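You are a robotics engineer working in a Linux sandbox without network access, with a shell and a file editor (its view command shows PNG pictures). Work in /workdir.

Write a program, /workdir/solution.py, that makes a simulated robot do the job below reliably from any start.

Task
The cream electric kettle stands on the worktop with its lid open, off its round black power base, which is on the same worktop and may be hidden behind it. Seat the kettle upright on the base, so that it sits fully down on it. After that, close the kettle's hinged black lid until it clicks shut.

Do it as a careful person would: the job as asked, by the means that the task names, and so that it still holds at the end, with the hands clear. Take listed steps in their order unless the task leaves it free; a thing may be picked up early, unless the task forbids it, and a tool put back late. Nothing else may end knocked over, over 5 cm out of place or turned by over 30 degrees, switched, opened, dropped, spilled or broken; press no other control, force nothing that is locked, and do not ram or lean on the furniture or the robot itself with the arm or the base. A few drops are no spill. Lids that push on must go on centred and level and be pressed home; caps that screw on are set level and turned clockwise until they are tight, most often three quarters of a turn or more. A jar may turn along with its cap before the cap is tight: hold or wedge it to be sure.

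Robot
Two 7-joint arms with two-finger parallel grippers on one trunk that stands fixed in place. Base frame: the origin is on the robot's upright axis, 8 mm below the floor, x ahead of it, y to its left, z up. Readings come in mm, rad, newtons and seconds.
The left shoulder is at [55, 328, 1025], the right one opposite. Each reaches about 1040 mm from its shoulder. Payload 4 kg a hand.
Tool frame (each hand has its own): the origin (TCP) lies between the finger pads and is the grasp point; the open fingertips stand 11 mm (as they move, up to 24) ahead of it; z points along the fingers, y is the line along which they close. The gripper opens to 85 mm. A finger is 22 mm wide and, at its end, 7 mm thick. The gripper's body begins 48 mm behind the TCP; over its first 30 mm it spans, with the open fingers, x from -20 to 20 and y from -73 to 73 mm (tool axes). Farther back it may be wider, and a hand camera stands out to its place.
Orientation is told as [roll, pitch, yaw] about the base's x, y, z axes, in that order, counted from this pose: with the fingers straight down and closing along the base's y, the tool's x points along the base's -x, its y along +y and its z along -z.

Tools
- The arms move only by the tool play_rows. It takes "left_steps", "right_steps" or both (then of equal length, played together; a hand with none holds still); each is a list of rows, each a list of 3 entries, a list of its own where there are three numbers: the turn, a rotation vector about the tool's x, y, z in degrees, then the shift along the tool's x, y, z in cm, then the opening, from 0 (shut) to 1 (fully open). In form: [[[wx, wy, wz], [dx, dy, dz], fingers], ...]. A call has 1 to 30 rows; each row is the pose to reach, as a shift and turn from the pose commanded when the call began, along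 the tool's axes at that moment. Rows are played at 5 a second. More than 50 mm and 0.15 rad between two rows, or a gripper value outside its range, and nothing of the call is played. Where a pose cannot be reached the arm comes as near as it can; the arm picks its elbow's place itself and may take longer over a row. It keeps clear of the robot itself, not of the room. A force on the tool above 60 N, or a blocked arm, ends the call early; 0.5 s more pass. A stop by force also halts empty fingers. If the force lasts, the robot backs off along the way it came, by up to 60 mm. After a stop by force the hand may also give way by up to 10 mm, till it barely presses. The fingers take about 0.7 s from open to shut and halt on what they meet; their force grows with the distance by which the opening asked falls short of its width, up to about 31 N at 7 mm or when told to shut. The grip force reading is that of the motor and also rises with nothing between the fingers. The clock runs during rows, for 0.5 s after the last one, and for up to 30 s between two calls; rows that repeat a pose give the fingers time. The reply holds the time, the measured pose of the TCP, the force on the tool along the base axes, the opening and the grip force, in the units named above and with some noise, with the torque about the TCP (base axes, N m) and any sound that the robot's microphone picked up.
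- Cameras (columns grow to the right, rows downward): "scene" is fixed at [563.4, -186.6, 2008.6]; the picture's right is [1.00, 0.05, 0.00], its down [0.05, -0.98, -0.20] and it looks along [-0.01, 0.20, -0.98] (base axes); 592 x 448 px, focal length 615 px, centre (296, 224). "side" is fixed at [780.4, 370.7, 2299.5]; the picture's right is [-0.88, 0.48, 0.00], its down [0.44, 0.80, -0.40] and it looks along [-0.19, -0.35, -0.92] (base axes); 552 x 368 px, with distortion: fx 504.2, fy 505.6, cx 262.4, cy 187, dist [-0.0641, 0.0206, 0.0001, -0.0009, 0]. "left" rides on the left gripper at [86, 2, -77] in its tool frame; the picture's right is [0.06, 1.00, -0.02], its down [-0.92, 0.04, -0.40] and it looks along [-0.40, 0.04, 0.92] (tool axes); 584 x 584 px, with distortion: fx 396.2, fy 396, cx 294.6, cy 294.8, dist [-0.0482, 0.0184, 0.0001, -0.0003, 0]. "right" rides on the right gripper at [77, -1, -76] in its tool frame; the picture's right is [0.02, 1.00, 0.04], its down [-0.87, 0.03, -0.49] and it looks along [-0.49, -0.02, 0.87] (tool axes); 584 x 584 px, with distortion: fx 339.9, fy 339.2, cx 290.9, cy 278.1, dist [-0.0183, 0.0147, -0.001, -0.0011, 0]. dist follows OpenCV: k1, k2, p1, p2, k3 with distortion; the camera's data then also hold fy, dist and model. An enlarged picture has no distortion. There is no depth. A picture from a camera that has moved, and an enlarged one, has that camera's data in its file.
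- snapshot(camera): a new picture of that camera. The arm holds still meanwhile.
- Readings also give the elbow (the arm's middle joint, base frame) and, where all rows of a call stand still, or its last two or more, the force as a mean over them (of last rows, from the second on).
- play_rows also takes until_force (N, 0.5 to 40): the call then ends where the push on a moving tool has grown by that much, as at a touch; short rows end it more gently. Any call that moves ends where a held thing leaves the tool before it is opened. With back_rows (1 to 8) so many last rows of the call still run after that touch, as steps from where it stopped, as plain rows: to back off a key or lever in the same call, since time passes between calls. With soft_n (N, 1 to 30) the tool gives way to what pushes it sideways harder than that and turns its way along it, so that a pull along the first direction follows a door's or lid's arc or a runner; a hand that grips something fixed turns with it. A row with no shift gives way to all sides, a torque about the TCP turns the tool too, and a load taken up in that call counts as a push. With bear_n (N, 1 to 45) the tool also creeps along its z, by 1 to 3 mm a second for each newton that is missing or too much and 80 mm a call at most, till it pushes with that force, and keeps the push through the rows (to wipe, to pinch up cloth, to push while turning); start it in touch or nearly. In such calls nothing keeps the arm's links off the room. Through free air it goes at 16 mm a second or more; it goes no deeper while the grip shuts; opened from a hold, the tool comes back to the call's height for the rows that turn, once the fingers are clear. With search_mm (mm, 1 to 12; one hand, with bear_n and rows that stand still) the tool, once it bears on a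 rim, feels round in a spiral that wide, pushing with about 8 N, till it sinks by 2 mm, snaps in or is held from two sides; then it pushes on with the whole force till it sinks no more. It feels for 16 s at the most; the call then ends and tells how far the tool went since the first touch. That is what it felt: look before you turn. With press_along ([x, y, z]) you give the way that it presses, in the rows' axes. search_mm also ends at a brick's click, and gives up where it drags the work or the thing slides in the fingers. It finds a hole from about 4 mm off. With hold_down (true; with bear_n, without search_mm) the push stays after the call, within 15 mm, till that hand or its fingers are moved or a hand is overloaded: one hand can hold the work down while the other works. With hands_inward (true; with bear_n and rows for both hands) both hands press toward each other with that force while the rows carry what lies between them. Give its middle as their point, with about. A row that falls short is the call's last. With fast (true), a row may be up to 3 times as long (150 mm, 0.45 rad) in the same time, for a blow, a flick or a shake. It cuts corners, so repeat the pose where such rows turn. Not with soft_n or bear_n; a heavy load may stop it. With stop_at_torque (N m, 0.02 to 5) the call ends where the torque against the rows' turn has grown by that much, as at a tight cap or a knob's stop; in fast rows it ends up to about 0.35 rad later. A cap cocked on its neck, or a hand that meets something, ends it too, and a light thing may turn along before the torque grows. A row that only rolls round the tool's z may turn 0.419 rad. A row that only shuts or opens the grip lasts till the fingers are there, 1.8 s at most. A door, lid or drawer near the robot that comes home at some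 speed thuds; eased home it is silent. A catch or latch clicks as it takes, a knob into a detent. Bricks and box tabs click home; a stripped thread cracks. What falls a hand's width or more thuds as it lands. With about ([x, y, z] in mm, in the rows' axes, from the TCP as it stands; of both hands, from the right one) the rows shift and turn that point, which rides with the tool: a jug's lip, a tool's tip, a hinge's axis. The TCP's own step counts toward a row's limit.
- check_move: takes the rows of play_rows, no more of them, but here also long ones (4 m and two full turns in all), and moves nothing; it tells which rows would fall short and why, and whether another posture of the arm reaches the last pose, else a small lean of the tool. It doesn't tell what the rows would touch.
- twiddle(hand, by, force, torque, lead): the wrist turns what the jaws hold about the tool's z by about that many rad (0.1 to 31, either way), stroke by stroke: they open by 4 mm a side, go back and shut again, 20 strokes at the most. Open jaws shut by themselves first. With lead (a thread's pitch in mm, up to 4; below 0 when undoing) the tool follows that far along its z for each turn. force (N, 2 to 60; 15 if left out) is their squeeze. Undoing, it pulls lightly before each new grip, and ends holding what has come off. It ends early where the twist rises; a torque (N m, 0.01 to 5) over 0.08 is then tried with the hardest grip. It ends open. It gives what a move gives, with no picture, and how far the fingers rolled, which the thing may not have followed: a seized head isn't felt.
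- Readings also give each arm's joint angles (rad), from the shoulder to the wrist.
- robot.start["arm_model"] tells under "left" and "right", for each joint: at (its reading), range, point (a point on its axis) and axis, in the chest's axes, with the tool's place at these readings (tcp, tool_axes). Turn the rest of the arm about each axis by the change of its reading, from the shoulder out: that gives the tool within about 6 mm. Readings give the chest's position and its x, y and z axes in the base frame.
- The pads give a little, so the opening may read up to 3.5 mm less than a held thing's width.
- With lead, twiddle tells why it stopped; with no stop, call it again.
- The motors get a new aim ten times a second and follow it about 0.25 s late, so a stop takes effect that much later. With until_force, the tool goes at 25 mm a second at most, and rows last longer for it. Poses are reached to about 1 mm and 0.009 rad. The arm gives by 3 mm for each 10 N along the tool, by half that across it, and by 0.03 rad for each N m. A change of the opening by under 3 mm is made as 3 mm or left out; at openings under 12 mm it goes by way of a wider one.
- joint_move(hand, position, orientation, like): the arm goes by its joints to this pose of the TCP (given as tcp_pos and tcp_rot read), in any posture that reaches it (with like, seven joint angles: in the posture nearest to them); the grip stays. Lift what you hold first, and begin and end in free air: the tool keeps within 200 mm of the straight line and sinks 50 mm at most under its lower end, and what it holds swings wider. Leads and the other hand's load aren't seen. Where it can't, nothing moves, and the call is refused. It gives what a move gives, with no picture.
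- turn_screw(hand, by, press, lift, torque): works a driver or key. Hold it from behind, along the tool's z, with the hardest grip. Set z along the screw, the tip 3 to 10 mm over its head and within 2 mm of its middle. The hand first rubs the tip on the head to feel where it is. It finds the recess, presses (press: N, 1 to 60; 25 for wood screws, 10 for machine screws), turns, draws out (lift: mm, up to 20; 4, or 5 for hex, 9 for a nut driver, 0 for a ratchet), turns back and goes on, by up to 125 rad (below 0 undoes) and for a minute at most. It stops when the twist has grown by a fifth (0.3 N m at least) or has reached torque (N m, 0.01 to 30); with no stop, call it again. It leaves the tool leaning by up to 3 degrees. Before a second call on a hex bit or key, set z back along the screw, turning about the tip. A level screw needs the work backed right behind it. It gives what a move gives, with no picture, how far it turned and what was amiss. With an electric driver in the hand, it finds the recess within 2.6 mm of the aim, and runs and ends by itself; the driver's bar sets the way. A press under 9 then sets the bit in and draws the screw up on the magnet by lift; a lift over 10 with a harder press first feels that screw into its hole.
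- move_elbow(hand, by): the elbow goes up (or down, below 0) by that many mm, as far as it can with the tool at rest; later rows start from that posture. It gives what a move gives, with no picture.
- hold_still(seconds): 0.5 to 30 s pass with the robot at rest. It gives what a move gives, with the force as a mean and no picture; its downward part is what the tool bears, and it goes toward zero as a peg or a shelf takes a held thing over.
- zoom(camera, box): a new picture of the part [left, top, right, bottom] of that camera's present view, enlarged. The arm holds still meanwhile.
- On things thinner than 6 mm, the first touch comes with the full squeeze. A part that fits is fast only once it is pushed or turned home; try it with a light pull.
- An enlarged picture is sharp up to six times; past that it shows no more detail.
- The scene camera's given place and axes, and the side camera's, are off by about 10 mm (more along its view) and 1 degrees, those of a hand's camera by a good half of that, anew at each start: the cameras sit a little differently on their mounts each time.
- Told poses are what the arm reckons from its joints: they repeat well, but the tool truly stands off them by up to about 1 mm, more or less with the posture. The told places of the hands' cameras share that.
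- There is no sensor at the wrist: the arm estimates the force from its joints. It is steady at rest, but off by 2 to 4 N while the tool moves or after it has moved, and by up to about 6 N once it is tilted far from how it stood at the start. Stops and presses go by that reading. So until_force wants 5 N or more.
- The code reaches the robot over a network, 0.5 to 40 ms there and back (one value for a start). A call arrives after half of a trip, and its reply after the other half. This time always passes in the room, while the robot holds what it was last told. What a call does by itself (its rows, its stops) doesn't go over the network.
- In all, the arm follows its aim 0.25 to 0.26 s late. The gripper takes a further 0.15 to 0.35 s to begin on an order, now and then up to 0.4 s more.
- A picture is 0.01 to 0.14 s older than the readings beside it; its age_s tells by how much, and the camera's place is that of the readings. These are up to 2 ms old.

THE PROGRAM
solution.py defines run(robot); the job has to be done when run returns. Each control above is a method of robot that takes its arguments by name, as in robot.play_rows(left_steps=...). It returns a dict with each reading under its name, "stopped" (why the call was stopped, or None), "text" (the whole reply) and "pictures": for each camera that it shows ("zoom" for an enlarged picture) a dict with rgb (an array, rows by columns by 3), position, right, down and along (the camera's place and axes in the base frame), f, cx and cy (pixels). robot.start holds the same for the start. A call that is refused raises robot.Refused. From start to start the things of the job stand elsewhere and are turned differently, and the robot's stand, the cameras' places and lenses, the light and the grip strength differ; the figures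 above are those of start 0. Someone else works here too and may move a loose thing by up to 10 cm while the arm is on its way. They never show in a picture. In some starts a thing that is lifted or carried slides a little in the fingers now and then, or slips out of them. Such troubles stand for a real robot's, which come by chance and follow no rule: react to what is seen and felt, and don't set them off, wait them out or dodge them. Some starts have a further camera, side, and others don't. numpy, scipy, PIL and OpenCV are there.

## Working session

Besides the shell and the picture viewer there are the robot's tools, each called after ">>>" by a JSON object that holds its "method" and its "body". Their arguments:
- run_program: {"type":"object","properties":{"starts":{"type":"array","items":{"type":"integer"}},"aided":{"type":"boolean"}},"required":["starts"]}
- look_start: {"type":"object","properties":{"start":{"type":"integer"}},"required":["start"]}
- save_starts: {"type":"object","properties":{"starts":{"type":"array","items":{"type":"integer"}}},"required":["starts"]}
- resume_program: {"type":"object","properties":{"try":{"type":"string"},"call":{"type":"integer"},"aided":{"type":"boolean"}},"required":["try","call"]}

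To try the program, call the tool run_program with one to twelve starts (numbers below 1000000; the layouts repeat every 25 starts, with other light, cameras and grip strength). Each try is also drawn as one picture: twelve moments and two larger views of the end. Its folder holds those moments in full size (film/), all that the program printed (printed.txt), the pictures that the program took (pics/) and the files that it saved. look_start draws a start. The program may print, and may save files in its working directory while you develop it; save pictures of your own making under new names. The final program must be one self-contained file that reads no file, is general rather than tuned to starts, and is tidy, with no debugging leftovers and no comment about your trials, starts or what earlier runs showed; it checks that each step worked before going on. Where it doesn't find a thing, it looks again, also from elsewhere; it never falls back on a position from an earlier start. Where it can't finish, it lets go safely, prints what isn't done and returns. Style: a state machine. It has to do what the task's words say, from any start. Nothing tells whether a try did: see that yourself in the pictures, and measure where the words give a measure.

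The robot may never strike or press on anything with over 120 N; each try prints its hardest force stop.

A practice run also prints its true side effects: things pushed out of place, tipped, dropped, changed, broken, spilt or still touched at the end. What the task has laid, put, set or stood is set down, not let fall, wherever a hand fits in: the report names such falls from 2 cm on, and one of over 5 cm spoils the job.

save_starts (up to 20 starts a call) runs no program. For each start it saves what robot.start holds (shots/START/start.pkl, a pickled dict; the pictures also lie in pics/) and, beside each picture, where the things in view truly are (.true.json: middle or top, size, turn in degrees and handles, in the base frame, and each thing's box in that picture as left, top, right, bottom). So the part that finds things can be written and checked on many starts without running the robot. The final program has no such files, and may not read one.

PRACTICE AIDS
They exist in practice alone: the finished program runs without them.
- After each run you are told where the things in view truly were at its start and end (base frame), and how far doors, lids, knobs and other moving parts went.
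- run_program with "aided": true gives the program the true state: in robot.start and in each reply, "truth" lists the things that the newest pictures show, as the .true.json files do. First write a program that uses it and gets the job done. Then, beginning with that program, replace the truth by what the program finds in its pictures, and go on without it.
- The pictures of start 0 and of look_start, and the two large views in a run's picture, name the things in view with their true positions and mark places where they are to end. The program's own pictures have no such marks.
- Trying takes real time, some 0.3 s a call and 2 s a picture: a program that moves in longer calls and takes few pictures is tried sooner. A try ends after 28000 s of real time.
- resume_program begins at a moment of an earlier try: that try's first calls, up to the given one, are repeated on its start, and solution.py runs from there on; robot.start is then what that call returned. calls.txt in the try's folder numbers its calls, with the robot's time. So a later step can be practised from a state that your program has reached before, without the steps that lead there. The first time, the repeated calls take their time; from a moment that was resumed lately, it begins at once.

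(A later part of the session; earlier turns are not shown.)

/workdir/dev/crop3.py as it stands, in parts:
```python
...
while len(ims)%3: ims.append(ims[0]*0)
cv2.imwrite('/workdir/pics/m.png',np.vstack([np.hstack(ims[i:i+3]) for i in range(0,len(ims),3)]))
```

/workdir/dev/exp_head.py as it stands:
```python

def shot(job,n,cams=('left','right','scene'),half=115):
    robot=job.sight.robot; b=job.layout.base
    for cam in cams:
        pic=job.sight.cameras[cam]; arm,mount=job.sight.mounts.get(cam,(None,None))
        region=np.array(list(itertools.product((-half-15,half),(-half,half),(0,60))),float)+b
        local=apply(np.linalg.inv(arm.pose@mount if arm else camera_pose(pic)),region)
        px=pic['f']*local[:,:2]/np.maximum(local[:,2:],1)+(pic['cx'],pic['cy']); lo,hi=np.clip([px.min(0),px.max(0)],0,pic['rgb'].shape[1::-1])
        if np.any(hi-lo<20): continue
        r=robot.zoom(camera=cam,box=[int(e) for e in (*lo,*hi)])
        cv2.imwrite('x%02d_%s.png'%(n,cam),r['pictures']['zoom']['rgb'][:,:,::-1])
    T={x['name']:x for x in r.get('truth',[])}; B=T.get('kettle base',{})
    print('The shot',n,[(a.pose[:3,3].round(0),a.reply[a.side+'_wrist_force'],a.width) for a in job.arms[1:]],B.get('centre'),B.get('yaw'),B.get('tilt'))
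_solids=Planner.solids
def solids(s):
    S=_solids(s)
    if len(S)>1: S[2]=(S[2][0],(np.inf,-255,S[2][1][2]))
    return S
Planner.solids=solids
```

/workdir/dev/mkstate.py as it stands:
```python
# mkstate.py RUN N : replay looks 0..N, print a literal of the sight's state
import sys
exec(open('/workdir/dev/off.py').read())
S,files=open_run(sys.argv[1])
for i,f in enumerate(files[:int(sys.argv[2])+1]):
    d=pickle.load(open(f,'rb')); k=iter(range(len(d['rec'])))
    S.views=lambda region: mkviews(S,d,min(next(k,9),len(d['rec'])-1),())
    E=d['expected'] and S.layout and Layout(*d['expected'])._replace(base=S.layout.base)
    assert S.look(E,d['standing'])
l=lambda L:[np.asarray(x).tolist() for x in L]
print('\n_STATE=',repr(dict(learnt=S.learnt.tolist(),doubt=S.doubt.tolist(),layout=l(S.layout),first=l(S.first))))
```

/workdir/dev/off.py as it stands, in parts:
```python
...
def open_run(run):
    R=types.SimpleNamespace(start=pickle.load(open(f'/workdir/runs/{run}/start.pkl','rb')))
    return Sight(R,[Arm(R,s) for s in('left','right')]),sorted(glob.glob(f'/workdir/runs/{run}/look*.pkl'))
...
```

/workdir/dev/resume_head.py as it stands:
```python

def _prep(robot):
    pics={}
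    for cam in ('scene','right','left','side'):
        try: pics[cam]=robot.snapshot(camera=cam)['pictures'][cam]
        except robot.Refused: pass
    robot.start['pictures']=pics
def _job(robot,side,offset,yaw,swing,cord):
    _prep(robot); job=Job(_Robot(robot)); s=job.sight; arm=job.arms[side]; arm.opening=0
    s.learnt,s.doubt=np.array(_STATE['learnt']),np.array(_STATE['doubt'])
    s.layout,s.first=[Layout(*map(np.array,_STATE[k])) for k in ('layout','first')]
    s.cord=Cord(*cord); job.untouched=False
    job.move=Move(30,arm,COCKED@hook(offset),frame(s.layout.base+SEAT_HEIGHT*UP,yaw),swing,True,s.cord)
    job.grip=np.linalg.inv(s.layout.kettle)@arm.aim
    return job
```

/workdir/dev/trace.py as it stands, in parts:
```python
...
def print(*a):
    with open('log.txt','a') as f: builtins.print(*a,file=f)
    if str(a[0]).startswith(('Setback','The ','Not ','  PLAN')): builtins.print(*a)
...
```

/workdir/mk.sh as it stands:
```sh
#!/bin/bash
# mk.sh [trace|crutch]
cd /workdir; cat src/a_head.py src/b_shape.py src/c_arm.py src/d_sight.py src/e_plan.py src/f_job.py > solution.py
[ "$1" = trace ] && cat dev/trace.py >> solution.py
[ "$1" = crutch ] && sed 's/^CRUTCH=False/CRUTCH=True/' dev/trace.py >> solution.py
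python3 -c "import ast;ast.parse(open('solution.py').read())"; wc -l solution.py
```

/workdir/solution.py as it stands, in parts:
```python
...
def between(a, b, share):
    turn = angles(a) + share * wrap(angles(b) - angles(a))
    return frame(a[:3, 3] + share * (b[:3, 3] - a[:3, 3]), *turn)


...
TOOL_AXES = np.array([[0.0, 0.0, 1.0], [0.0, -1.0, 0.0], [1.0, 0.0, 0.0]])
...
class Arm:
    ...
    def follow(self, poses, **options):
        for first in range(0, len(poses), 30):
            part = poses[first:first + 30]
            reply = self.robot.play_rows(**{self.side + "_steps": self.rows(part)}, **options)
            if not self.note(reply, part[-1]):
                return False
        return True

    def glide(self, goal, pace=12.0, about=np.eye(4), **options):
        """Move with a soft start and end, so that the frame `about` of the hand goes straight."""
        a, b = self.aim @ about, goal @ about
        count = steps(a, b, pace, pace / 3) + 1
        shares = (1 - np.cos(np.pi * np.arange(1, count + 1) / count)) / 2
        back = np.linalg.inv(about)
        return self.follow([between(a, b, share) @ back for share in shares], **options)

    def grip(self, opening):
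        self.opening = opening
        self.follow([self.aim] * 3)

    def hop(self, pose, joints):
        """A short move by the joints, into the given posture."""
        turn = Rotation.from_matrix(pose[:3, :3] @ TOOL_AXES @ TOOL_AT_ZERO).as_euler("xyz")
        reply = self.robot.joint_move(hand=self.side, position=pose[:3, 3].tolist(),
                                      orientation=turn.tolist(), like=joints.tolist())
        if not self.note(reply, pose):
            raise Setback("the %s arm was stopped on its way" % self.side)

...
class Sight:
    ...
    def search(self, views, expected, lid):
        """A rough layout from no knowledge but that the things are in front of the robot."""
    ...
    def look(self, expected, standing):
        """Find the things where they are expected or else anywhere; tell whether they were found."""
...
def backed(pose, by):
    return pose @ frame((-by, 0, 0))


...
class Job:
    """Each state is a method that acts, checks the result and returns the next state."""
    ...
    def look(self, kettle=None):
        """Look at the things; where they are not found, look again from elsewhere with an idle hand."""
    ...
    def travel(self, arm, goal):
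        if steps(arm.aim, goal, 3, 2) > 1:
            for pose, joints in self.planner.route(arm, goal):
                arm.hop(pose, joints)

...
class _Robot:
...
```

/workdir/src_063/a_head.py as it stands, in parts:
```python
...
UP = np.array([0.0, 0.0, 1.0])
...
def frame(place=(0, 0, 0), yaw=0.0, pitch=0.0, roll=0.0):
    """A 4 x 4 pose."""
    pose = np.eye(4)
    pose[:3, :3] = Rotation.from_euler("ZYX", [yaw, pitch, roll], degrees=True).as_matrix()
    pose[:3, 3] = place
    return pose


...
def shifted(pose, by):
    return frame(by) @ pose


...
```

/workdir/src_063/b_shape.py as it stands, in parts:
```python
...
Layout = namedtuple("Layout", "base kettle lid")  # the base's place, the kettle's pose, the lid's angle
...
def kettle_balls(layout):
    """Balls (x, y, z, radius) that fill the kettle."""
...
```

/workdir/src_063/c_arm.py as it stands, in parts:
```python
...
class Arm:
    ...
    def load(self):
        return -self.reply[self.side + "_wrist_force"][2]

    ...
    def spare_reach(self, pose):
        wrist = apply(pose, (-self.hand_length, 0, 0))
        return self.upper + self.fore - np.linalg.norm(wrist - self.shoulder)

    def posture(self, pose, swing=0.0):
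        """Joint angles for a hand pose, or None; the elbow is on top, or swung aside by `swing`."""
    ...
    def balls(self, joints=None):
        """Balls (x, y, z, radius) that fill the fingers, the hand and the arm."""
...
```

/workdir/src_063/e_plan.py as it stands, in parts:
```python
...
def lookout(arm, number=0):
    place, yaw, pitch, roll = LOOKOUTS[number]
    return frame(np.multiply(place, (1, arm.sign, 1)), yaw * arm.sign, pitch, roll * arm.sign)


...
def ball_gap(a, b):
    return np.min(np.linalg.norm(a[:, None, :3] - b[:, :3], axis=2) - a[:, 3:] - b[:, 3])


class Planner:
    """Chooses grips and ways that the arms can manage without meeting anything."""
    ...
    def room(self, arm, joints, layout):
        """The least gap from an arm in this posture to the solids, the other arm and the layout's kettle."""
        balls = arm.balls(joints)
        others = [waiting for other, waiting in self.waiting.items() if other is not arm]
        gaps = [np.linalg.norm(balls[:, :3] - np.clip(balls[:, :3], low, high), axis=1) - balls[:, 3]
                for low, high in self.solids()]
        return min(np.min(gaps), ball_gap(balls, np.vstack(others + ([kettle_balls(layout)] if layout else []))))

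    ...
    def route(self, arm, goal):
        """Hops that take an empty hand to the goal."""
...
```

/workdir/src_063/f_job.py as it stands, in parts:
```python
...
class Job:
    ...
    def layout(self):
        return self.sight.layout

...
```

>>> {"method": "resume_program", "body": {"try": "048_start15", "call": 93, "aided": true}}

```text
start 15: the program crashed; ended at 294 s after 46 calls; force stops 0; side effects: none; picture: runs/065_start15/film.png
truly, at the start (base frame, mm): kettle middle [684.0, 9.0, 1003.0], turned 13.0 degrees; kettle base top [896.0, -47.0, 922.0], turned 179.0 degrees; kettle lid middle [705.0, 14.0, 1162.0], turned to 82.0 degrees (shut 0.0, open 82.0); towel warmer door middle [685.0, -426.0, 1104.0], turned to 0.0 degrees (shut 0.0, open 110.0); sponge middle [652.0, 196.0, 922.0]
truly, at the end (base frame, mm): kettle middle [656.0, 27.0, 1003.0], turned 90.0 degrees; kettle base top [896.0, -47.0, 922.0], turned 179.0 degrees; kettle lid middle [655.0, 49.0, 1162.0], turned to 81.9 degrees (shut 0.0, open 82.0); towel warmer door middle [685.0, -426.0, 1104.0], turned to 0.0 degrees (shut 0.0, open 110.0); sponge middle [652.0, 196.0, 922.0]
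truly, parts that move: kettle lid turns from 0 (shut) to 82 (open) degrees: 82 at the start, 81.8 to 82 on the way, 81.9 at the end; towel warmer door turns from 0 (shut) to 110 (open) degrees: 0 at the start, 0 to 0 on the way, 0 at the end; kettle switch turns from 0 (shut) to 14 (open) degrees: -0 at the start, -0 to -0 on the way, 0 at the end; soap dispenser pump slides from 0 (shut) to 12 (open) mm: -0 at the start, -0 to -0 on the way, -0 at the end
  PLAN cord 120 24 0.66
The arm right [30. 50. -0.] [839.4 -51.1 946.7]
Traceback (most recent call last):
  File "solution.py", line 1444, in run
    arm.grip(28); job.close_in(arm,start)
                  ~~~~~~~~~~~~^^^^^^^^^^^
  File "solution.py", line 1035, in close_in
    for pose, joints in self.planner.route(arm, goal):
                        ~~~~~~~~~~~~~~~~~~^^^^^^^^^^^
  File "solution.py", line 859, in route
    raise Setback("the %s arm has no free way" % arm.side)
<run_path>.Setback: the right arm has no free way
```

```bash
cd /workdir && export OMP_NUM_THREADS=1 && cat > dev/t_pinch.py <<'EOF'
exec(open('/workdir/dev/off.py').read()); exec(open('/workdir/src/e_plan.py').read()); exec(open('/workdir/dev/exp_head.py').read())
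S,_=open_run('048_start15'); P=Planner(S.arms,S); L,R=S.arms
S.learnt[0]=905; S.layout=S.first=Layout(np.array([897,-46,905.]),frame((657,-3,905),90),82)
for a in S.arms: a.reply=dict(a.reply); a.reply[a.side+'_grip_width']=28; a.aim=lookout(a); a.reply[a.side+'_joint angles']=a.posture(a.aim)
F=frame(S.layout.base,28)
for arm in (R,L):
  for yaw in (-60,-30,-15,0,15,30):
    row=[]
    for pitch in (40,50,60,70):
        e=F@frame((-38,24,24.5),yaw,pitch)@frame((-22,0,0)); j=arm.posture(e)
        if j is None: row.append('   --   '); continue
        try: n=len(P.route(arm,shifted(e,60*UP)))
        except Setback: n=0
        row.append('k%3.0f s%3.0f r%d'%(ball_gap(arm.balls(j),kettle_balls(S.layout)),P.room(arm,j,None),n))
    print(arm.side,yaw,row)
EOF
timeout 550 python3 dev/t_pinch.py
```

```text
right -60 ['k-48 s 19 r0', '   --   ', '   --   ', '   --   ']
right -30 ['k-79 s 12 r4', 'k-49 s 37 r6', 'k-12 s 41 r0', '   --   ']
right -15 ['k-52 s 12 r4', 'k-22 s 38 r0', '   --   ', '   --   ']
right 0 ['k -7 s 17 r5', 'k  2 s 30 r0', '   --   ', '   --   ']
right 15 ['k 31 s-27 r5', 'k 37 s-15 r6', 'k 43 s  8 r0', '   --   ']
right 30 ['k 44 s-58 r4', 'k 47 s-45 r0', '   --   ', '   --   ']
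left -60 ['k-48 s 19 r5', '   --   ', '   --   ', '   --   ']
left -30 ['k-79 s 12 r7', 'k-49 s 37 r0', '   --   ', '   --   ']
left -15 ['k-52 s 12 r0', '   --   ', '   --   ', '   --   ']
left 0 ['   --   ', '   --   ', '   --   ', '   --   ']
left 15 ['   --   ', '   --   ', '   --   ', '   --   ']
left 30 ['   --   ', '   --   ', '   --   ', '   --   ']
```

```bash
cd /workdir && export OMP_NUM_THREADS=1 && sed -i 's/S\[2\]=(S\[2\]\[0\],(np.inf,-255/S[2]=((665,-np.inf,-np.inf),(np.inf,-245/' dev/exp_head.py && sed -i 's/for arm in (R,L):/for arm in (R,):/; s/for yaw in (-60,-30,-15,0,15,30)/for yaw in (8,15,22)/; s/for pitch in (40,50,60,70)/for pitch in (40,45,50,55)/' dev/t_pinch.py && timeout 550 python3 dev/t_pinch.py; grep -n zoom runs/065_start15/calls.txt | tail -1; tail -1 runs/065_start15/calls.txt; python3 -c "
import json
for x in json.load(open('shots/15/pics/000_scene.true.json')) if isinstance(json.load(open('shots/15/pics/000_scene.true.json')),list) else json.load(open('shots/15/pics/000_scene.true.json'))['things']:
    if 'warmer' in x['name'] or 'base' in x['name']: print({k:v for k,v in x.items() if k!='box'})
" | cut -c1-330
```

```text
right 8 ['k 16 s -2 r5', 'k 16 s  7 r5', 'k 20 s 19 r6', 'k 29 s 23 r5']
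right 15 ['k 31 s-29 r5', 'k 34 s-15 r5', 'k 37 s -4 r0', 'k 40 s  3 r0']
right 22 ['k 37 s-50 r5', 'k 39 s-35 r5', 'k 41 s-27 r0', 'k 43 s-12 r0']
135:135 270.9 s zoom
139 294.0 s joint_move
{'name': 'kettle base', 'top': [896.0, -47.0, 922.0], 'size': [20.0, 20.0], 'yaw': 179.0}
{'name': 'towel warmer door', 'centre': [685.0, -426.0, 1104.0], 'handles': [[620.0, -596.0, 1105.0]], 'moves': 'turns', 'axis': [0.0, 0.0, -1.0], 'pivot': [684.0, -216.0, 1075.0], 'now': 0.0, 'shut_open': [0.0, 110.0]}
```

```bash
cd /workdir && export OMP_NUM_THREADS=1 && sed -i 's/(np.inf,-245/(np.inf,-212/' dev/exp_head.py && cat > dev/exp14.py <<'EOF'

def run(robot):
    _prep(robot); job=Job(_Robot(robot)); L,R=job.arms; s=job.sight
    s.learnt,s.doubt=np.array(_STATE['learnt']),np.array(_STATE['doubt'])
    s.layout,s.first=[Layout(*map(np.array,_STATE[k])) for k in ('layout','first')]
    job.look()
    end=frame(job.layout.base,28)@frame((-38,24,24.5),3,54)@frame((-22,0,0)); arm=R
    for b in (260,200,150,100,50,0):
        j=arm.posture(backed(end,b)); print('The room',b,round(ball_gap(arm.balls(j),kettle_balls(job.layout))),round(job.planner.room(arm,j,None)))
        assert job.planner.room(arm,j,job.layout)>0
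    job.travel(arm,backed(end,260))
    a=L.aim; g=frame((790,110,1130),-52,45,0); m=frame((720,200,1330),-45,35,0)
    for p in (between(a,m,.5),m,between(m,g,.5),g):
        j=L.posture(p)
        if j is None: print('The left pose is out of reach',p[:3,3]); continue
        print('The gap',round(ball_gap(L.balls(j),kettle_balls(job.layout))),round(ball_gap(L.balls(j),R.balls())))
        assert ball_gap(L.balls(j),kettle_balls(job.layout))>15
        L.hop(p,j)
    shot(job,0)
    for b in (160,60): arm.glide(backed(end,b),8,until_force=10)
    shot(job,1)
    arm.glide(backed(end,10),4,until_force=10); shot(job,2)
EOF
python3 dev/mkstate.py 048_start15 11 > dev/state15c.py; ./mk.sh trace; cat dev/state15c.py dev/resume_head.py dev/exp_head.py dev/exp14.py >> solution.py
```

```text
1401 solution.py
```

>>> {"method": "resume_program", "body": {"try": "065_start15", "call": 139, "aided": true}}

```text
start 15: the program crashed; ended at 294 s after 8 calls; force stops 0; side effects: none; picture: runs/066_start15/film.png
truly, at the start (base frame, mm): kettle middle [684.0, 9.0, 1003.0], turned 13.0 degrees; kettle base top [896.0, -47.0, 922.0], turned 179.0 degrees; kettle lid middle [705.0, 14.0, 1162.0], turned to 82.0 degrees (shut 0.0, open 82.0); towel warmer door middle [685.0, -426.0, 1104.0], turned to 0.0 degrees (shut 0.0, open 110.0); sponge middle [652.0, 196.0, 922.0]
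truly, at the end (base frame, mm): kettle middle [656.0, 27.0, 1003.0], turned 90.0 degrees; kettle base top [896.0, -47.0, 922.0], turned 179.0 degrees; kettle lid middle [655.0, 49.0, 1162.0], turned to 81.9 degrees (shut 0.0, open 82.0); towel warmer door middle [685.0, -426.0, 1104.0], turned to 0.0 degrees (shut 0.0, open 110.0); sponge middle [652.0, 196.0, 922.0]
truly, parts that move: kettle lid turns from 0 (shut) to 82 (open) degrees: 82 at the start, 81.9 to 82 on the way, 81.9 at the end; towel warmer door turns from 0 (shut) to 110 (open) degrees: 0 at the start, 0 to 0 on the way, 0 at the end; kettle switch turns from 0 (shut) to 14 (open) degrees: 0 at the start, 0 to 0 on the way, 0 at the end
The room 260 42 5
The room 200 23 2
The room 150 11 0
The room 100 6 -7
Traceback (most recent call last):
  File "solution.py", line 1447, in run
    assert job.planner.room(arm,j,job.layout)>0
           ^^^^^^^^^^^^^^^^^^^^^^^^^^^^^^^^^^^^
AssertionError
```

```bash
cd /workdir && export OMP_NUM_THREADS=1 && sed -i 's/S\[2\]=((665,-np.inf,-np.inf),(np.inf,-212,S\[2\]\[1\]\[2\]))/S[2]=((678,-np.inf,-np.inf),(np.inf,-214,1249))/' dev/exp_head.py && grep -n "S\[2\]" dev/exp_head.py && cat > dev/t_pinch2.py <<'EOF'
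exec(open('/workdir/dev/t_pinch.py').read().split('for arm in (R')[0])
for yaw in (0,2,4,6):
  for pitch in (50,54,57):
    e=F@frame((-38,24,24.5),yaw,pitch)@frame((-22,0,0)); J=[R.posture(backed(e,b)) for b in (260,200,150,100,50,0)]
    if any(j is None for j in J): print(yaw,pitch,'--'); continue
    print(yaw,pitch,[(round(ball_gap(R.balls(j),kettle_balls(S.layout))),round(P.room(R,j,None))) for j in J])
EOF
python3 dev/t_pinch2.py
```

```text
17:    if len(S)>1: S[2]=((678,-np.inf,-np.inf),(np.inf,-214,1249))
0 50 [(25, 8), (7, 22), (-4, 22), (-3, 20), (2, 12), (2, 15)]
0 54 --
0 57 --
2 50 [(29, 2), (9, 14), (-2, 14), (0, 12), (7, 4), (7, 8)]
2 54 [(41, 11), (23, 15), (9, 15), (5, 12), (15, 5), (15, 16)]
2 57 --
4 50 [(34, -4), (13, 5), (0, 5), (4, 3), (11, -5), (11, 1)]
4 54 [(44, 6), (25, 8), (12, 8), (8, 4), (19, -3), (19, 10)]
4 57 [(53, 14), (35, 15), (18, 15), (12, 10), (25, 3), (26, 13)]
6 50 [(39, -10), (16, -3), (3, -3), (8, -5), (16, -13), (16, -6)]
6 54 [(48, 1), (28, 0), (14, 0), (11, -3), (23, -10), (23, 5)]
6 57 [(57, 9), (37, 9), (22, 9), (14, 4), (26, -3), (29, 8)]
```

```bash
cd /workdir && sed -i 's/24.5),3,54)/24.5),4,57)/; s/j,job.layout)>0/j,job.layout)>-3/' dev/exp14.py && ./mk.sh trace; cat dev/state15c.py dev/resume_head.py dev/exp_head.py dev/exp14.py >> solution.py
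```

```text
1401 solution.py
```

>>> {"method": "resume_program", "body": {"try": "065_start15", "call": 139, "aided": true}}

```text
start 15: the program crashed; ended at 294 s after 8 calls; force stops 0; side effects: none; picture: runs/067_start15/film.png
truly, at the start (base frame, mm): kettle middle [684.0, 9.0, 1003.0], turned 13.0 degrees; kettle base top [896.0, -47.0, 922.0], turned 179.0 degrees; kettle lid middle [705.0, 14.0, 1162.0], turned to 82.0 degrees (shut 0.0, open 82.0); towel warmer door middle [685.0, -426.0, 1104.0], turned to 0.0 degrees (shut 0.0, open 110.0); sponge middle [652.0, 196.0, 922.0]
truly, at the end (base frame, mm): kettle middle [656.0, 27.0, 1003.0], turned 90.0 degrees; kettle base top [896.0, -47.0, 922.0], turned 179.0 degrees; kettle lid middle [655.0, 49.0, 1162.0], turned to 81.9 degrees (shut 0.0, open 82.0); towel warmer door middle [685.0, -426.0, 1104.0], turned to 0.0 degrees (shut 0.0, open 110.0); sponge middle [652.0, 196.0, 922.0]
truly, parts that move: kettle lid turns from 0 (shut) to 82 (open) degrees: 82 at the start, 81.9 to 82 on the way, 81.9 at the end; towel warmer door turns from 0 (shut) to 110 (open) degrees: 0 at the start, 0 to 0 on the way, 0 at the end
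The room 260 53 14
The room 200 35 15
The room 150 18 15
The room 100 11 10
The room 50 25 4
The room 0 285 252
Traceback (most recent call last):
  File "solution.py", line 1448, in run
    job.travel(arm,backed(end,260))
    ~~~~~~~~~~^^^^^^^^^^^^^^^^^^^^^
  File "solution.py", line 1021, in travel
    for pose, joints in self.planner.route(arm, goal):
                        ~~~~~~~~~~~~~~~~~~^^^^^^^^^^^
  File "solution.py", line 859, in route
    raise Setback("the %s arm has no free way" % arm.side)
<run_path>.Setback: the right arm has no free way
```

```bash
cd /workdir && export OMP_NUM_THREADS=1 && cat > dev/t_pinch2.py <<'EOF'
exec(open('/workdir/dev/t_pinch.py').read().split('for arm in (R')[0])
e=F@frame((-44,24,23.5),4,56)@frame((-22,0,0))
for b in (260,200,150,100,50,0):
    j=R.posture(backed(e,b)); print(b,round(R.spare_reach(backed(e,b))),j.round(2).tolist(),round(ball_gap(R.balls(j),kettle_balls(S.layout))),round(P.room(R,j,None)))
print(R.range.T.round(2).tolist(), R.joints)
a=R.aim; m=shifted(backed(e,300),(-90,0,90))
for p in [between(a,m,s) for s in (.25,.5,.75,1)]+[between(m,backed(e,260),s) for s in (.5,1)]:
    j=R.posture(p); print(p[:3,3],j,j is not None and round(P.room(R,j,S.layout)))
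R.reply['right_joint angles']=R.posture(backed(e,100))
a=L.aim; g=frame((770,130,1100),-52,40,0); m=frame((660,230,1280),-45,35,0)
for p in (between(a,m,.5),m,between(m,g,.5),g):
    j=L.posture(p); print(p[:3,3],j,j is not None and (round(ball_gap(L.balls(j),kettle_balls(S.layout))),round(ball_gap(L.balls(j),R.balls()))))
EOF
python3 dev/t_pinch2.py
```

```text
260 81 [0.21, 0.51, -0.0, 0.98, 2.93, -1.1, -2.75] 47 8
200 83 [0.23, 0.59, -0.0, 0.99, 2.93, -1.0, -2.75] 29 10
150 80 [0.25, 0.68, -0.0, 0.98, 2.93, -0.93, -2.75] 14 10
100 74 [0.26, 0.77, 0.0, 0.94, 2.93, -0.87, -2.75] 7 7
50 64 [0.27, 0.86, -0.0, 0.88, 2.93, -0.84, -2.76] 20 -1
0 51 [0.29, 0.97, -0.0, 0.78, 2.93, -0.82, -2.77] 20 12
[[-3.05, -2.2, -3.05, 0.03, -3.05, -2.04, -3.05], [3.05, 2.2, 3.05, 2.53, 3.05, 2.04, 3.05]] [-0.7 -0.3  0.   1.9  1.9 -1.4 -1.5]
[ 473.5 -237.7 1288.9] [-0.4 -0.2  0.   1.8  2.1 -1.1 -1.8] 176
[ 517.1 -205.4 1287.7] [-0.1 -0.1  0.   1.6  2.5 -1.  -2.3] 133
[ 560.6 -173.2 1286.6] [ 0.1  0.1 -0.   1.3  2.8 -1.1 -2.6] 96
[ 604.2 -140.9 1285.5] None False
[ 658.7 -135.  1223.9] [ 0.2  0.4  0.   1.   2.9 -1.2 -2.8] 20
[ 713.2 -129.  1162.3] [ 0.2  0.5 -0.   1.   2.9 -1.1 -2.8] 8
[ 545.  250. 1285.] [-0.4 -0.  -0.   1.6  2.1 -1.2 -1.7] (178, 340)
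[ 660.  230. 1280.] [-0.2  0.3  0.   1.2  2.3 -1.2 -2. ] (143, 275)
[ 715.  180. 1190.] [-0.1  0.4  0.   1.2  2.3 -1.  -1.9] (74, 207)
[ 770.  130. 1100.] [ 0.   0.7  0.   1.1  2.3 -0.9 -1.9] (37, 141)
```

```bash
cd /workdir && cat >> dev/exp_head.py <<'EOF'
def _job2(robot):
    _prep(robot); job=Job(_Robot(robot)); s=job.sight
    s.learnt,s.doubt=np.array(_STATE['learnt']),np.array(_STATE['doubt'])
    s.layout,s.first=[Layout(*map(np.array,_STATE[k])) for k in ('layout','first')]
    return job
EOF
cat > dev/exp14.py <<'EOF'

def run(robot):
    job=_job2(robot); L,R=job.arms
    for arm in job.arms: job.travel(arm,lookout(arm))
    e=frame((897,-46,905),28)@frame((-44,24,23.5),4,56)@frame((-22,0,0))
    a=R.aim; m=shifted(backed(e,300),(-90,0,90))
    for p in [between(a,m,s) for s in (.25,.5,.75)]+[between(m,backed(e,260),s) for s in (.5,1)]: R.hop(p,R.posture(p))
    a=L.aim; g=frame((770,130,1100),-52,40,0); m=frame((660,230,1280),-45,35,0)
    for p in (between(a,m,.5),m,between(m,g,.5),g,frame((775,110,1010),-58,25,0)): L.hop(p,L.posture(p))
    shot(job,0)
    for b in (160,60): R.glide(backed(e,b),8,until_force=10)
    shot(job,1)
    R.glide(backed(e,10),4,until_force=10); shot(job,2)
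EOF
./mk.sh trace; cat dev/state15c.py dev/resume_head.py dev/exp_head.py dev/exp14.py >> solution.py
```

```text
1401 solution.py
```

>>> {"method": "resume_program", "body": {"try": "065_start15", "call": 139, "aided": true}}

```text
start 15: the program ran to its end; ended at 346 s after 29 calls; force stops 0; side effects: none; picture: runs/068_start15/film.png
truly, at the start (base frame, mm): kettle middle [684.0, 9.0, 1003.0], turned 13.0 degrees; kettle base top [896.0, -47.0, 922.0], turned 179.0 degrees; kettle lid middle [705.0, 14.0, 1162.0], turned to 82.0 degrees (shut 0.0, open 82.0); towel warmer door middle [685.0, -426.0, 1104.0], turned to 0.0 degrees (shut 0.0, open 110.0); sponge middle [652.0, 196.0, 922.0]
truly, at the end (base frame, mm): kettle middle [656.0, 27.0, 1003.0], turned 90.0 degrees; kettle base top [896.0, -47.0, 922.0], turned 179.0 degrees; kettle lid middle [655.0, 49.0, 1162.0], turned to 81.9 degrees (shut 0.0, open 82.0); kettle base middle [896.0, -47.0, 917.0], turned 89.0 degrees; kettle switch middle [752.0, 52.0, 927.0], turned to 0.0 degrees (shut 0.0, open 14.0); kettle base cord middle [953.0, 11.0, 964.0]; sponge middle [652.0, 196.0, 922.0]; towel warmer cord middle [1035.0, -191.0, 934.0]; soap dispenser pump middle [986.0, 229.0, 1053.0], slid to -0.0 (shut 0.0, open 12.0); soap dispenser middle [990.0, 220.0, 969.0], turned -67.0 degrees; towel warmer plug middle [1092.0, -170.0, 1055.0], turned -94.0 degrees; kettle base plug middle [1108.0, 80.0, 1055.0], turned -94.0 degrees; towel warmer door middle [685.0, -426.0, 1104.0], turned to 0.0 degrees (shut 0.0, open 110.0)
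truly, parts that move: kettle lid turns from 0 (shut) to 82 (open) degrees: 82 at the start, 81.9 to 82 on the way, 81.9 at the end; towel warmer door turns from 0 (shut) to 110 (open) degrees: 0 at the start, 0 to 0 on the way, 0 at the end; kettle switch turns from 0 (shut) to 14 (open) degrees: 0 at the start, 0 to 0 on the way, 0 at the end; soap dispenser pump slides from 0 (shut) to 12 (open) mm: -0 at the start, -0 to -0 on the way, -0 at the end; tap spout turns from 0 (shut) to 60 (open) degrees: 0 at the start, 0 to 0 on the way, 0 at the end
The shot 0 [(array([ 713., -129., 1162.]), [1.1, 0.5, 1.1], 28.3)] [896.0, -47.0, 917.0] 89.0 0
The shot 1 [(array([808., -70., 996.]), [0.8, 0.3, -0.7], 27.9)] [896.0, -47.0, 917.0] 89.0 0
The shot 2 [(array([832., -55., 955.]), [0.1, -0.2, 0.6], 27.9)] [896.0, -47.0, 917.0] 89.0 0
```

```bash
cd /workdir && cat > dev/xs.py <<'EOF'
import cv2,numpy as np,sys,glob
fs=sorted(sum([glob.glob('/workdir/runs/%s/x%s.png'%(sys.argv[1],p)) for p in sys.argv[2:]],[])); ims=[]
W,H=440,380
for f in fs:
    im=cv2.imread(f); im=cv2.GaussianBlur(im,(0,0),0.7); im=np.uint8(255*np.clip(im/130.,0,1)**0.5)
    s=min(W/im.shape[1],H/im.shape[0]); im=cv2.resize(im,None,fx=s,fy=s,interpolation=cv2.INTER_AREA if s<1 else cv2.INTER_CUBIC)
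    c=np.zeros((H,W,3),np.uint8); c[:im.shape[0],:im.shape[1]]=im[:H,:W]; cv2.putText(c,f.split('/')[-1],(4,16),0,0.5,(0,0,255),1); ims.append(c)
while len(ims)%3: ims.append(ims[0]*0)
cv2.imwrite('/workdir/pics/m.png',np.vstack([np.hstack(ims[i:i+3]) for i in range(0,len(ims),3)]))
EOF
python3 dev/xs.py 068_start15 '00_*' '02_*'; tail -1 runs/068_start15/calls.txt
```

```text
168 345.6 s zoom
```

View /workdir/pics/m.png

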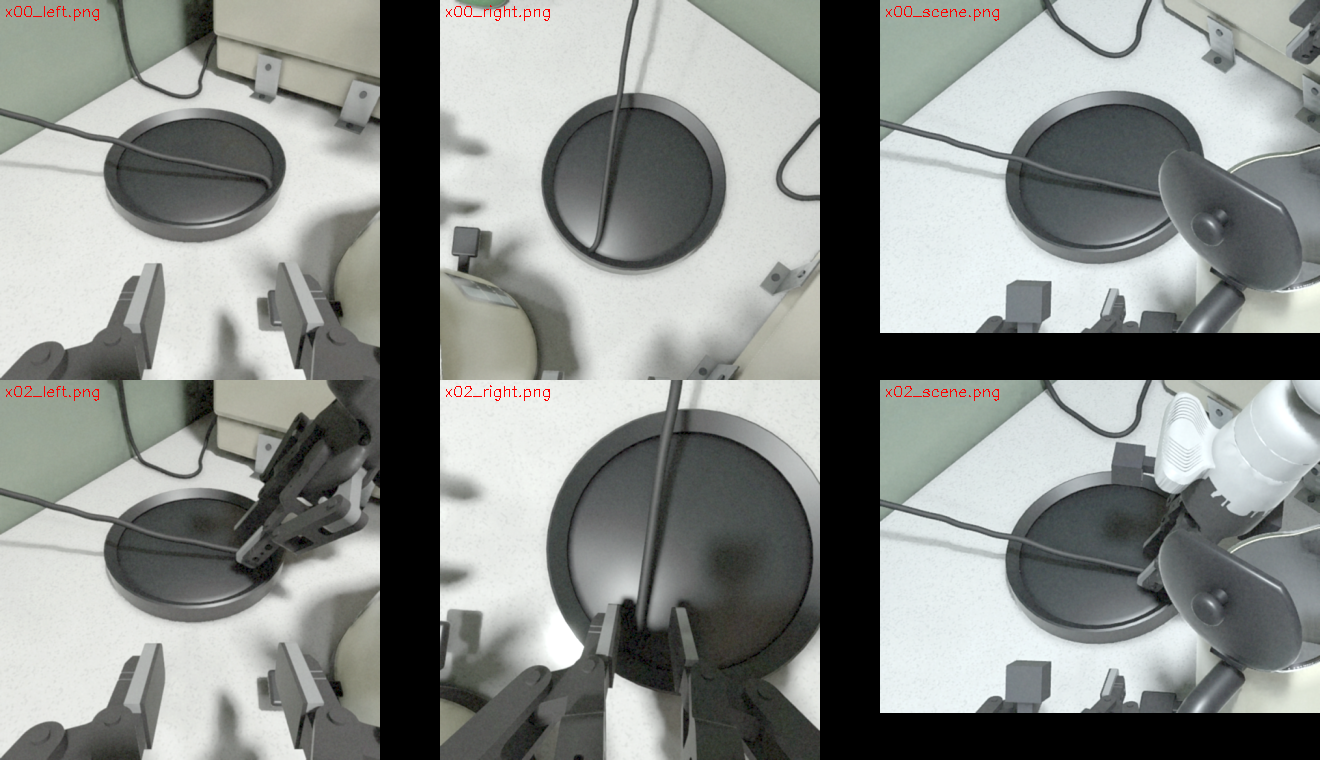

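```bash
cd /workdir && sed -i "s/def shot(job,n,cams=('left','right','scene'),half=115):/def shot(job,n,cams=('left','right','scene'),half=115,off=(0,0,0)):/; s/b=job.layout.base$/b=job.layout.base+off/" dev/exp_head.py && cat > dev/exp15.py <<'EOF'

def run(robot):
    job=_job2(robot); L,R=job.arms
    R.glide(backed(R.aim,-7),3,until_force=8); R.grip(0); e=R.aim
    shot(job,0,('left',),45,(-50,0,0))
    for n,(back,up) in enumerate([(0,8),(2,16),(5,24),(8,32),(10,42)],1):
        ok=R.glide(shifted(e,(-.9*back,-.44*back,up)),3,until_force=8); shot(job,n,('left',),45,(-50,0,0))
        if not ok: print('The stop',R.reply['stopped']); break
EOF
./mk.sh trace; cat dev/state15c.py dev/resume_head.py dev/exp_head.py dev/exp15.py >> solution.py
```

```text
1401 solution.py
```

>>> {"method": "resume_program", "body": {"try": "068_start15", "call": 168, "aided": true}}

```text
start 15: the program ran to its end; ended at 356 s after 17 calls; force stops 0; side effects: kettle base cord is still touched; picture: runs/069_start15/film.png
truly, at the start (base frame, mm): kettle middle [684.0, 9.0, 1003.0], turned 13.0 degrees; kettle base top [896.0, -47.0, 922.0], turned 179.0 degrees; kettle lid middle [705.0, 14.0, 1162.0], turned to 82.0 degrees (shut 0.0, open 82.0); towel warmer door middle [685.0, -426.0, 1104.0], turned to 0.0 degrees (shut 0.0, open 110.0); sponge middle [652.0, 196.0, 922.0]
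truly, at the end (base frame, mm): kettle middle [656.0, 27.0, 1003.0], turned 90.0 degrees; kettle base top [887.0, -50.0, 943.0], turned -177.0 degrees; kettle lid middle [655.0, 49.0, 1162.0], turned to 81.9 degrees (shut 0.0, open 82.0); kettle base middle [885.0, -50.0, 938.0], turned 93.0 degrees; kettle switch middle [752.0, 52.0, 927.0], turned to 0.0 degrees (shut 0.0, open 14.0); kettle base cord middle [948.0, 7.0, 988.0]; sponge middle [652.0, 196.0, 922.0]; soap dispenser pump middle [986.0, 229.0, 1053.0], slid to -0.0 (shut 0.0, open 12.0); soap dispenser middle [990.0, 220.0, 969.0], turned -67.0 degrees; towel warmer cord middle [1035.0, -191.0, 934.0]; towel warmer plug middle [1092.0, -170.0, 1055.0], turned -94.0 degrees; kettle base plug middle [1108.0, 80.0, 1055.0], turned -94.0 degrees; towel warmer door middle [685.0, -426.0, 1104.0], turned to 0.0 degrees (shut 0.0, open 110.0)
truly, parts that move: kettle lid turns from 0 (shut) to 82 (open) degrees: 82 at the start, 81.9 to 82 on the way, 81.9 at the end; towel warmer door turns from 0 (shut) to 110 (open) degrees: 0 at the start, 0 to 0 on the way, 0 at the end; kettle switch turns from 0 (shut) to 14 (open) degrees: 0 at the start, 0 to 0 on the way, 0 at the end; soap dispenser pump slides from 0 (shut) to 12 (open) mm: -0 at the start, -0 to -0 on the way, -0 at the end; tap spout turns from 0 (shut) to 60 (open) degrees: 0 at the start, 0 to 0 on the way, 0 at the end
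The shot 0 [(array([835., -53., 949.]), [0.0, 0.9, 0.5], 5.2)] [898.0, -48.0, 917.0] 90.0 0
The shot 1 [(array([835., -53., 956.]), [2.1, -1.0, -2.8], 5.2)] [899.0, -48.0, 920.0] 91.0 2
The shot 2 [(array([834., -54., 964.]), [2.2, -0.2, -1.9], 5.2)] [897.0, -49.0, 924.0] 91.0 5
The shot 3 [(array([831., -55., 973.]), [1.8, 0.9, -3.9], 5.2)] [893.0, -49.0, 928.0] 92.0 9
The shot 4 [(array([828., -56., 981.]), [1.9, 0.4, -2.9], 5.2)] [889.0, -50.0, 933.0] 92.0 12
The shot 5 [(array([827., -57., 992.]), [3.4, 0.8, -3.2], 5.2)] [885.0, -50.0, 938.0] 93.0 16
```

```bash
cd /workdir && python3 dev/xs.py 069_start15 '*'
```

```text
(no output)
```

View /workdir/pics/m.png

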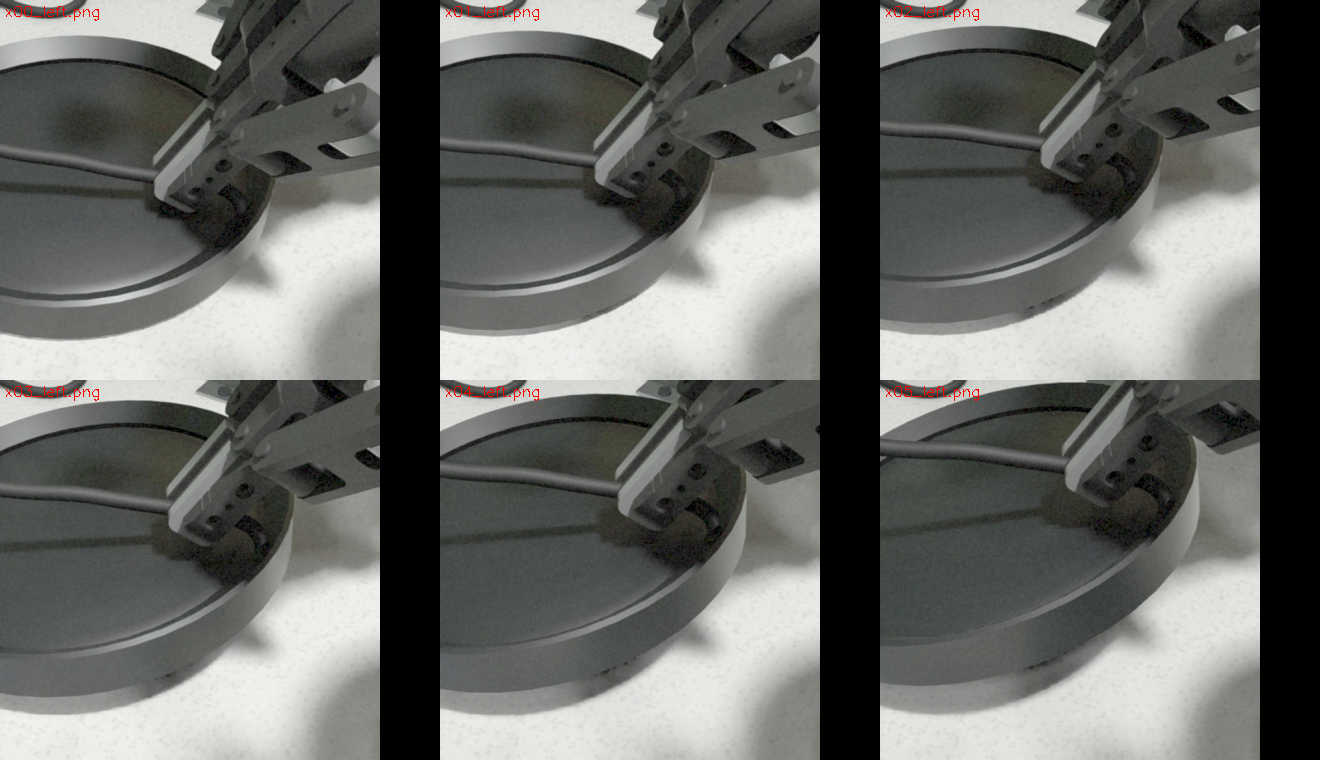

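```bash
cd /workdir && export OMP_NUM_THREADS=1 && cat > dev/t_pinch3.py <<'EOF'
exec(open('/workdir/dev/t_pinch.py').read().split('for arm in (R')[0])
e=F@frame((-44,24,23.5),4,56)@frame((-22,0,0)); R.reply['right_joint angles']=R.posture(backed(e,3)); R.reply['right_grip_width']=5; L.reply['left_grip_width']=0
for xy in ((870,15),(885,5)):
 for yaw in (-45,-55):
  for pitch,roll in ((30,-60),(40,-60),(35,0)):
    p=frame((*xy,929),yaw,pitch,roll)@frame((-22,0,0)); j=L.posture(p)
    print(xy,yaw,pitch,roll,j is not None and (round(L.spare_reach(p)),round(ball_gap(L.balls(j),kettle_balls(S.layout))),round(ball_gap(L.balls(j),R.balls()))))
EOF
python3 dev/t_pinch3.py
```

```text
(870, 15) -45 30 -60 (119, 11, 40)
(870, 15) -45 40 -60 False
(870, 15) -45 35 0 (103, 14, 28)
(870, 15) -55 30 -60 (86, 40, 43)
(870, 15) -55 40 -60 (57, 41, 42)
(870, 15) -55 35 0 (73, 51, 31)
(885, 5) -45 30 -60 (103, 13, 38)
(885, 5) -45 40 -60 False
(885, 5) -45 35 0 (87, 18, 17)
(885, 5) -55 30 -60 (70, 44, 42)
(885, 5) -55 40 -60 False
(885, 5) -55 35 0 (57, 56, 21)
```

```bash
cd /workdir && cat > dev/exp16.py <<'EOF'

def run(robot):
    job=_job2(robot); L,R=job.arms
    L.grip(0); p=frame((868,2,925),-55,35,0)@frame((-22,0,0))
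    g=shifted(backed(p,30),25*UP); L.hop(g,L.posture(g)); L.glide(shifted(p,15*UP),6,until_force=10); L.glide(p,3,until_force=8)
    down=TOOL_AXES@L.aim[:3,:3].T@-UP
    L.follow([L.aim]*8,bear_n=16,press_along=down.tolist(),hold_down=True)
    R.glide(backed(R.aim,-7),3,until_force=8); R.grip(0); e=R.aim
    shot(job,0,('left',),40,(-50,0,0))
    for n,(back,up) in enumerate([(0,6),(2,11),(5,16),(9,20),(13,23)],1):
        ok=R.glide(shifted(e,(-.9*back,-.44*back,up)),2,until_force=7); shot(job,n,('left',),40,(-50,0,0))
        if not ok or np.linalg.norm(R.reply['right_wrist_force'])>8: print('The stop',R.reply['stopped']); break
    R.glide(shifted(e,3*UP),3); R.grip(25); R.glide(backed(R.aim,50),6); shot(job,9,('left','right'),40,(-50,0,0))
    L.glide(g,6)
EOF
./mk.sh trace; cat dev/state15c.py dev/resume_head.py dev/exp_head.py dev/exp16.py >> solution.py
```

```text
1401 solution.py
```

>>> {"method": "resume_program", "body": {"try": "068_start15", "call": 168, "aided": true}}

```text
start 15: the program ran to its end; ended at 372 s after 24 calls; force stops 0; side effects: none; picture: runs/070_start15/film.png
truly, at the start (base frame, mm): kettle middle [684.0, 9.0, 1003.0], turned 13.0 degrees; kettle base top [896.0, -47.0, 922.0], turned 179.0 degrees; kettle lid middle [705.0, 14.0, 1162.0], turned to 82.0 degrees (shut 0.0, open 82.0); towel warmer door middle [685.0, -426.0, 1104.0], turned to 0.0 degrees (shut 0.0, open 110.0); sponge middle [652.0, 196.0, 922.0]
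truly, at the end (base frame, mm): kettle middle [656.0, 27.0, 1003.0], turned 90.0 degrees; kettle base top [895.0, -32.0, 922.0], turned -176.0 degrees; kettle lid middle [655.0, 49.0, 1162.0], turned to 81.9 degrees (shut 0.0, open 82.0); kettle switch middle [752.0, 52.0, 927.0], turned to 0.0 degrees (shut 0.0, open 14.0); kettle base middle [895.0, -32.0, 917.0], turned 94.0 degrees; kettle base cord middle [953.0, 16.0, 961.0]; soap dispenser middle [990.0, 220.0, 969.0], turned -67.0 degrees; sponge middle [652.0, 196.0, 922.0]; soap dispenser pump middle [986.0, 229.0, 1053.0], slid to -0.0 (shut 0.0, open 12.0); towel warmer cord middle [1035.0, -191.0, 934.0]; kettle base plug middle [1108.0, 80.0, 1055.0], turned -94.0 degrees; towel warmer plug middle [1092.0, -170.0, 1055.0], turned -94.0 degrees; towel warmer door middle [685.0, -426.0, 1104.0], turned to 0.0 degrees (shut 0.0, open 110.0); dish cloth middle [841.0, -436.0, 1246.0], its own corners [[717.0, -291.0, 1247.0], [697.0, -551.0, 1247.0], [958.0, -575.0, 1246.0], [979.0, -315.0, 1248.0]], 100% lying open
truly, parts that move: kettle lid turns from 0 (shut) to 82 (open) degrees: 82 at the start, 81.9 to 82 on the way, 81.9 at the end; towel warmer door turns from 0 (shut) to 110 (open) degrees: 0 at the start, 0 to 0 on the way, 0 at the end; kettle switch turns from 0 (shut) to 14 (open) degrees: 0 at the start, 0 to 0 on the way, 0 at the end; soap dispenser pump slides from 0 (shut) to 12 (open) mm: -0 at the start, -0 to -0 on the way, -0 at the end
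The shot 0 [(array([835., -52., 950.]), [0.1, 0.9, 2.5], 5.2)] [899.0, -47.0, 917.0] 89.0 0
The shot 1 [(array([834., -52., 952.]), [1.1, 1.5, -2.0], 5.2)] [899.0, -47.0, 917.0] 89.0 0
The shot 2 [(array([833., -53., 954.]), [3.1, 2.0, -5.4], 5.2)] [900.0, -48.0, 917.0] 90.0 0
The shot 3 [(array([831., -55., 957.]), [6.0, 2.9, -7.6], 5.2)] [901.0, -48.0, 917.0] 90.0 0
The stop None
The shot 9 [(array([811., -67., 993.]), [1.2, 0.7, 0.2], 25.2)] [901.0, -48.0, 917.0] 91.0 0
```

```bash
cd /workdir && python3 dev/xs.py 070_start15 '*'
```

```text
(no output)
```

View /workdir/pics/m.png

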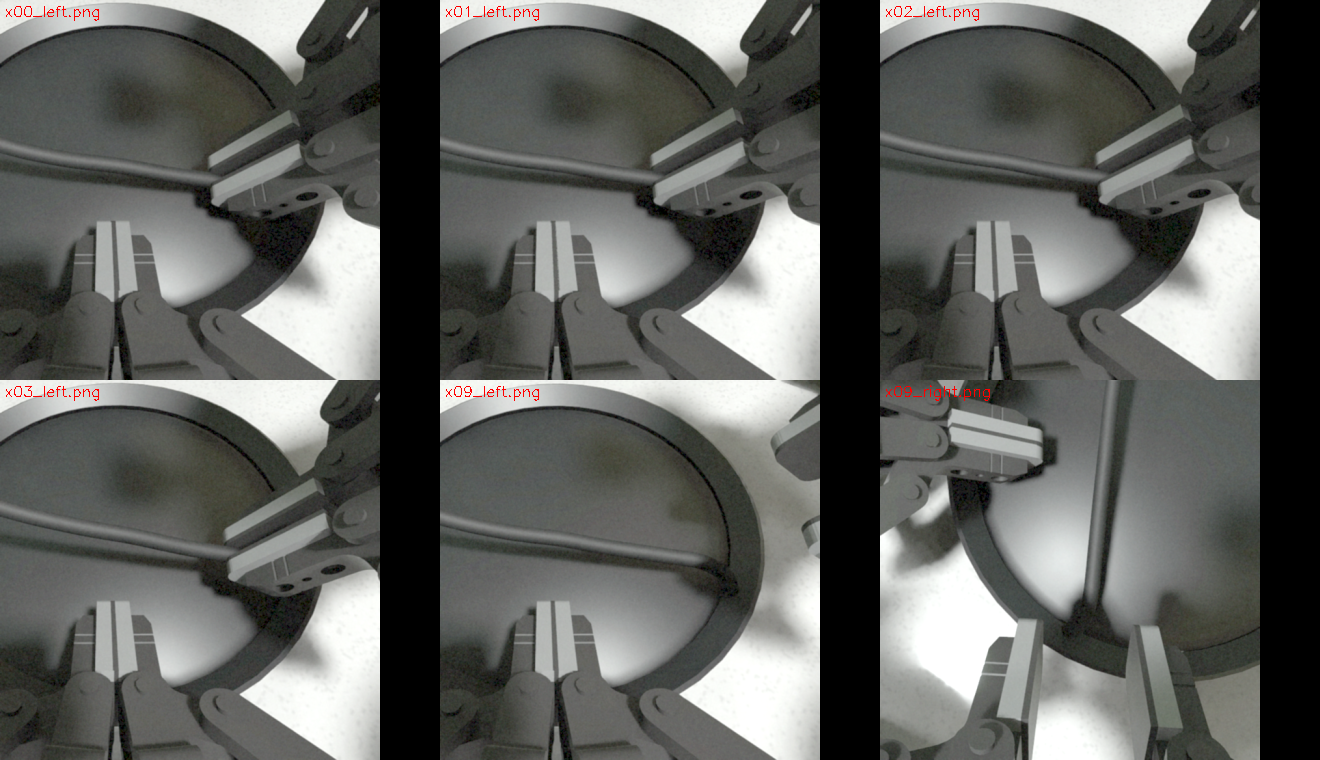

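```bash
cd /workdir && ./mk.sh && cmp solution.py dev/solution_063.py && echo "identical to build 063" && python3 - <<'EOF'
import random,os,re
tried={int(re.search(r'start(\d+)',d).group(1)) for d in os.listdir('runs') if 'start' in d}|{int(d) for d in os.listdir('shots') if d.isdigit()}
r=random.SystemRandom(); out=[]
while len(out)<12:
    s=r.randrange(1000000)
    if s not in tried and s not in out: out.append(s)
print(out)
EOF
```

```text
1329 solution.py
identical to build 063
[819299, 747811, 407437, 193791, 384454, 519183, 804359, 516442, 996294, 747533, 83434, 393669]
```

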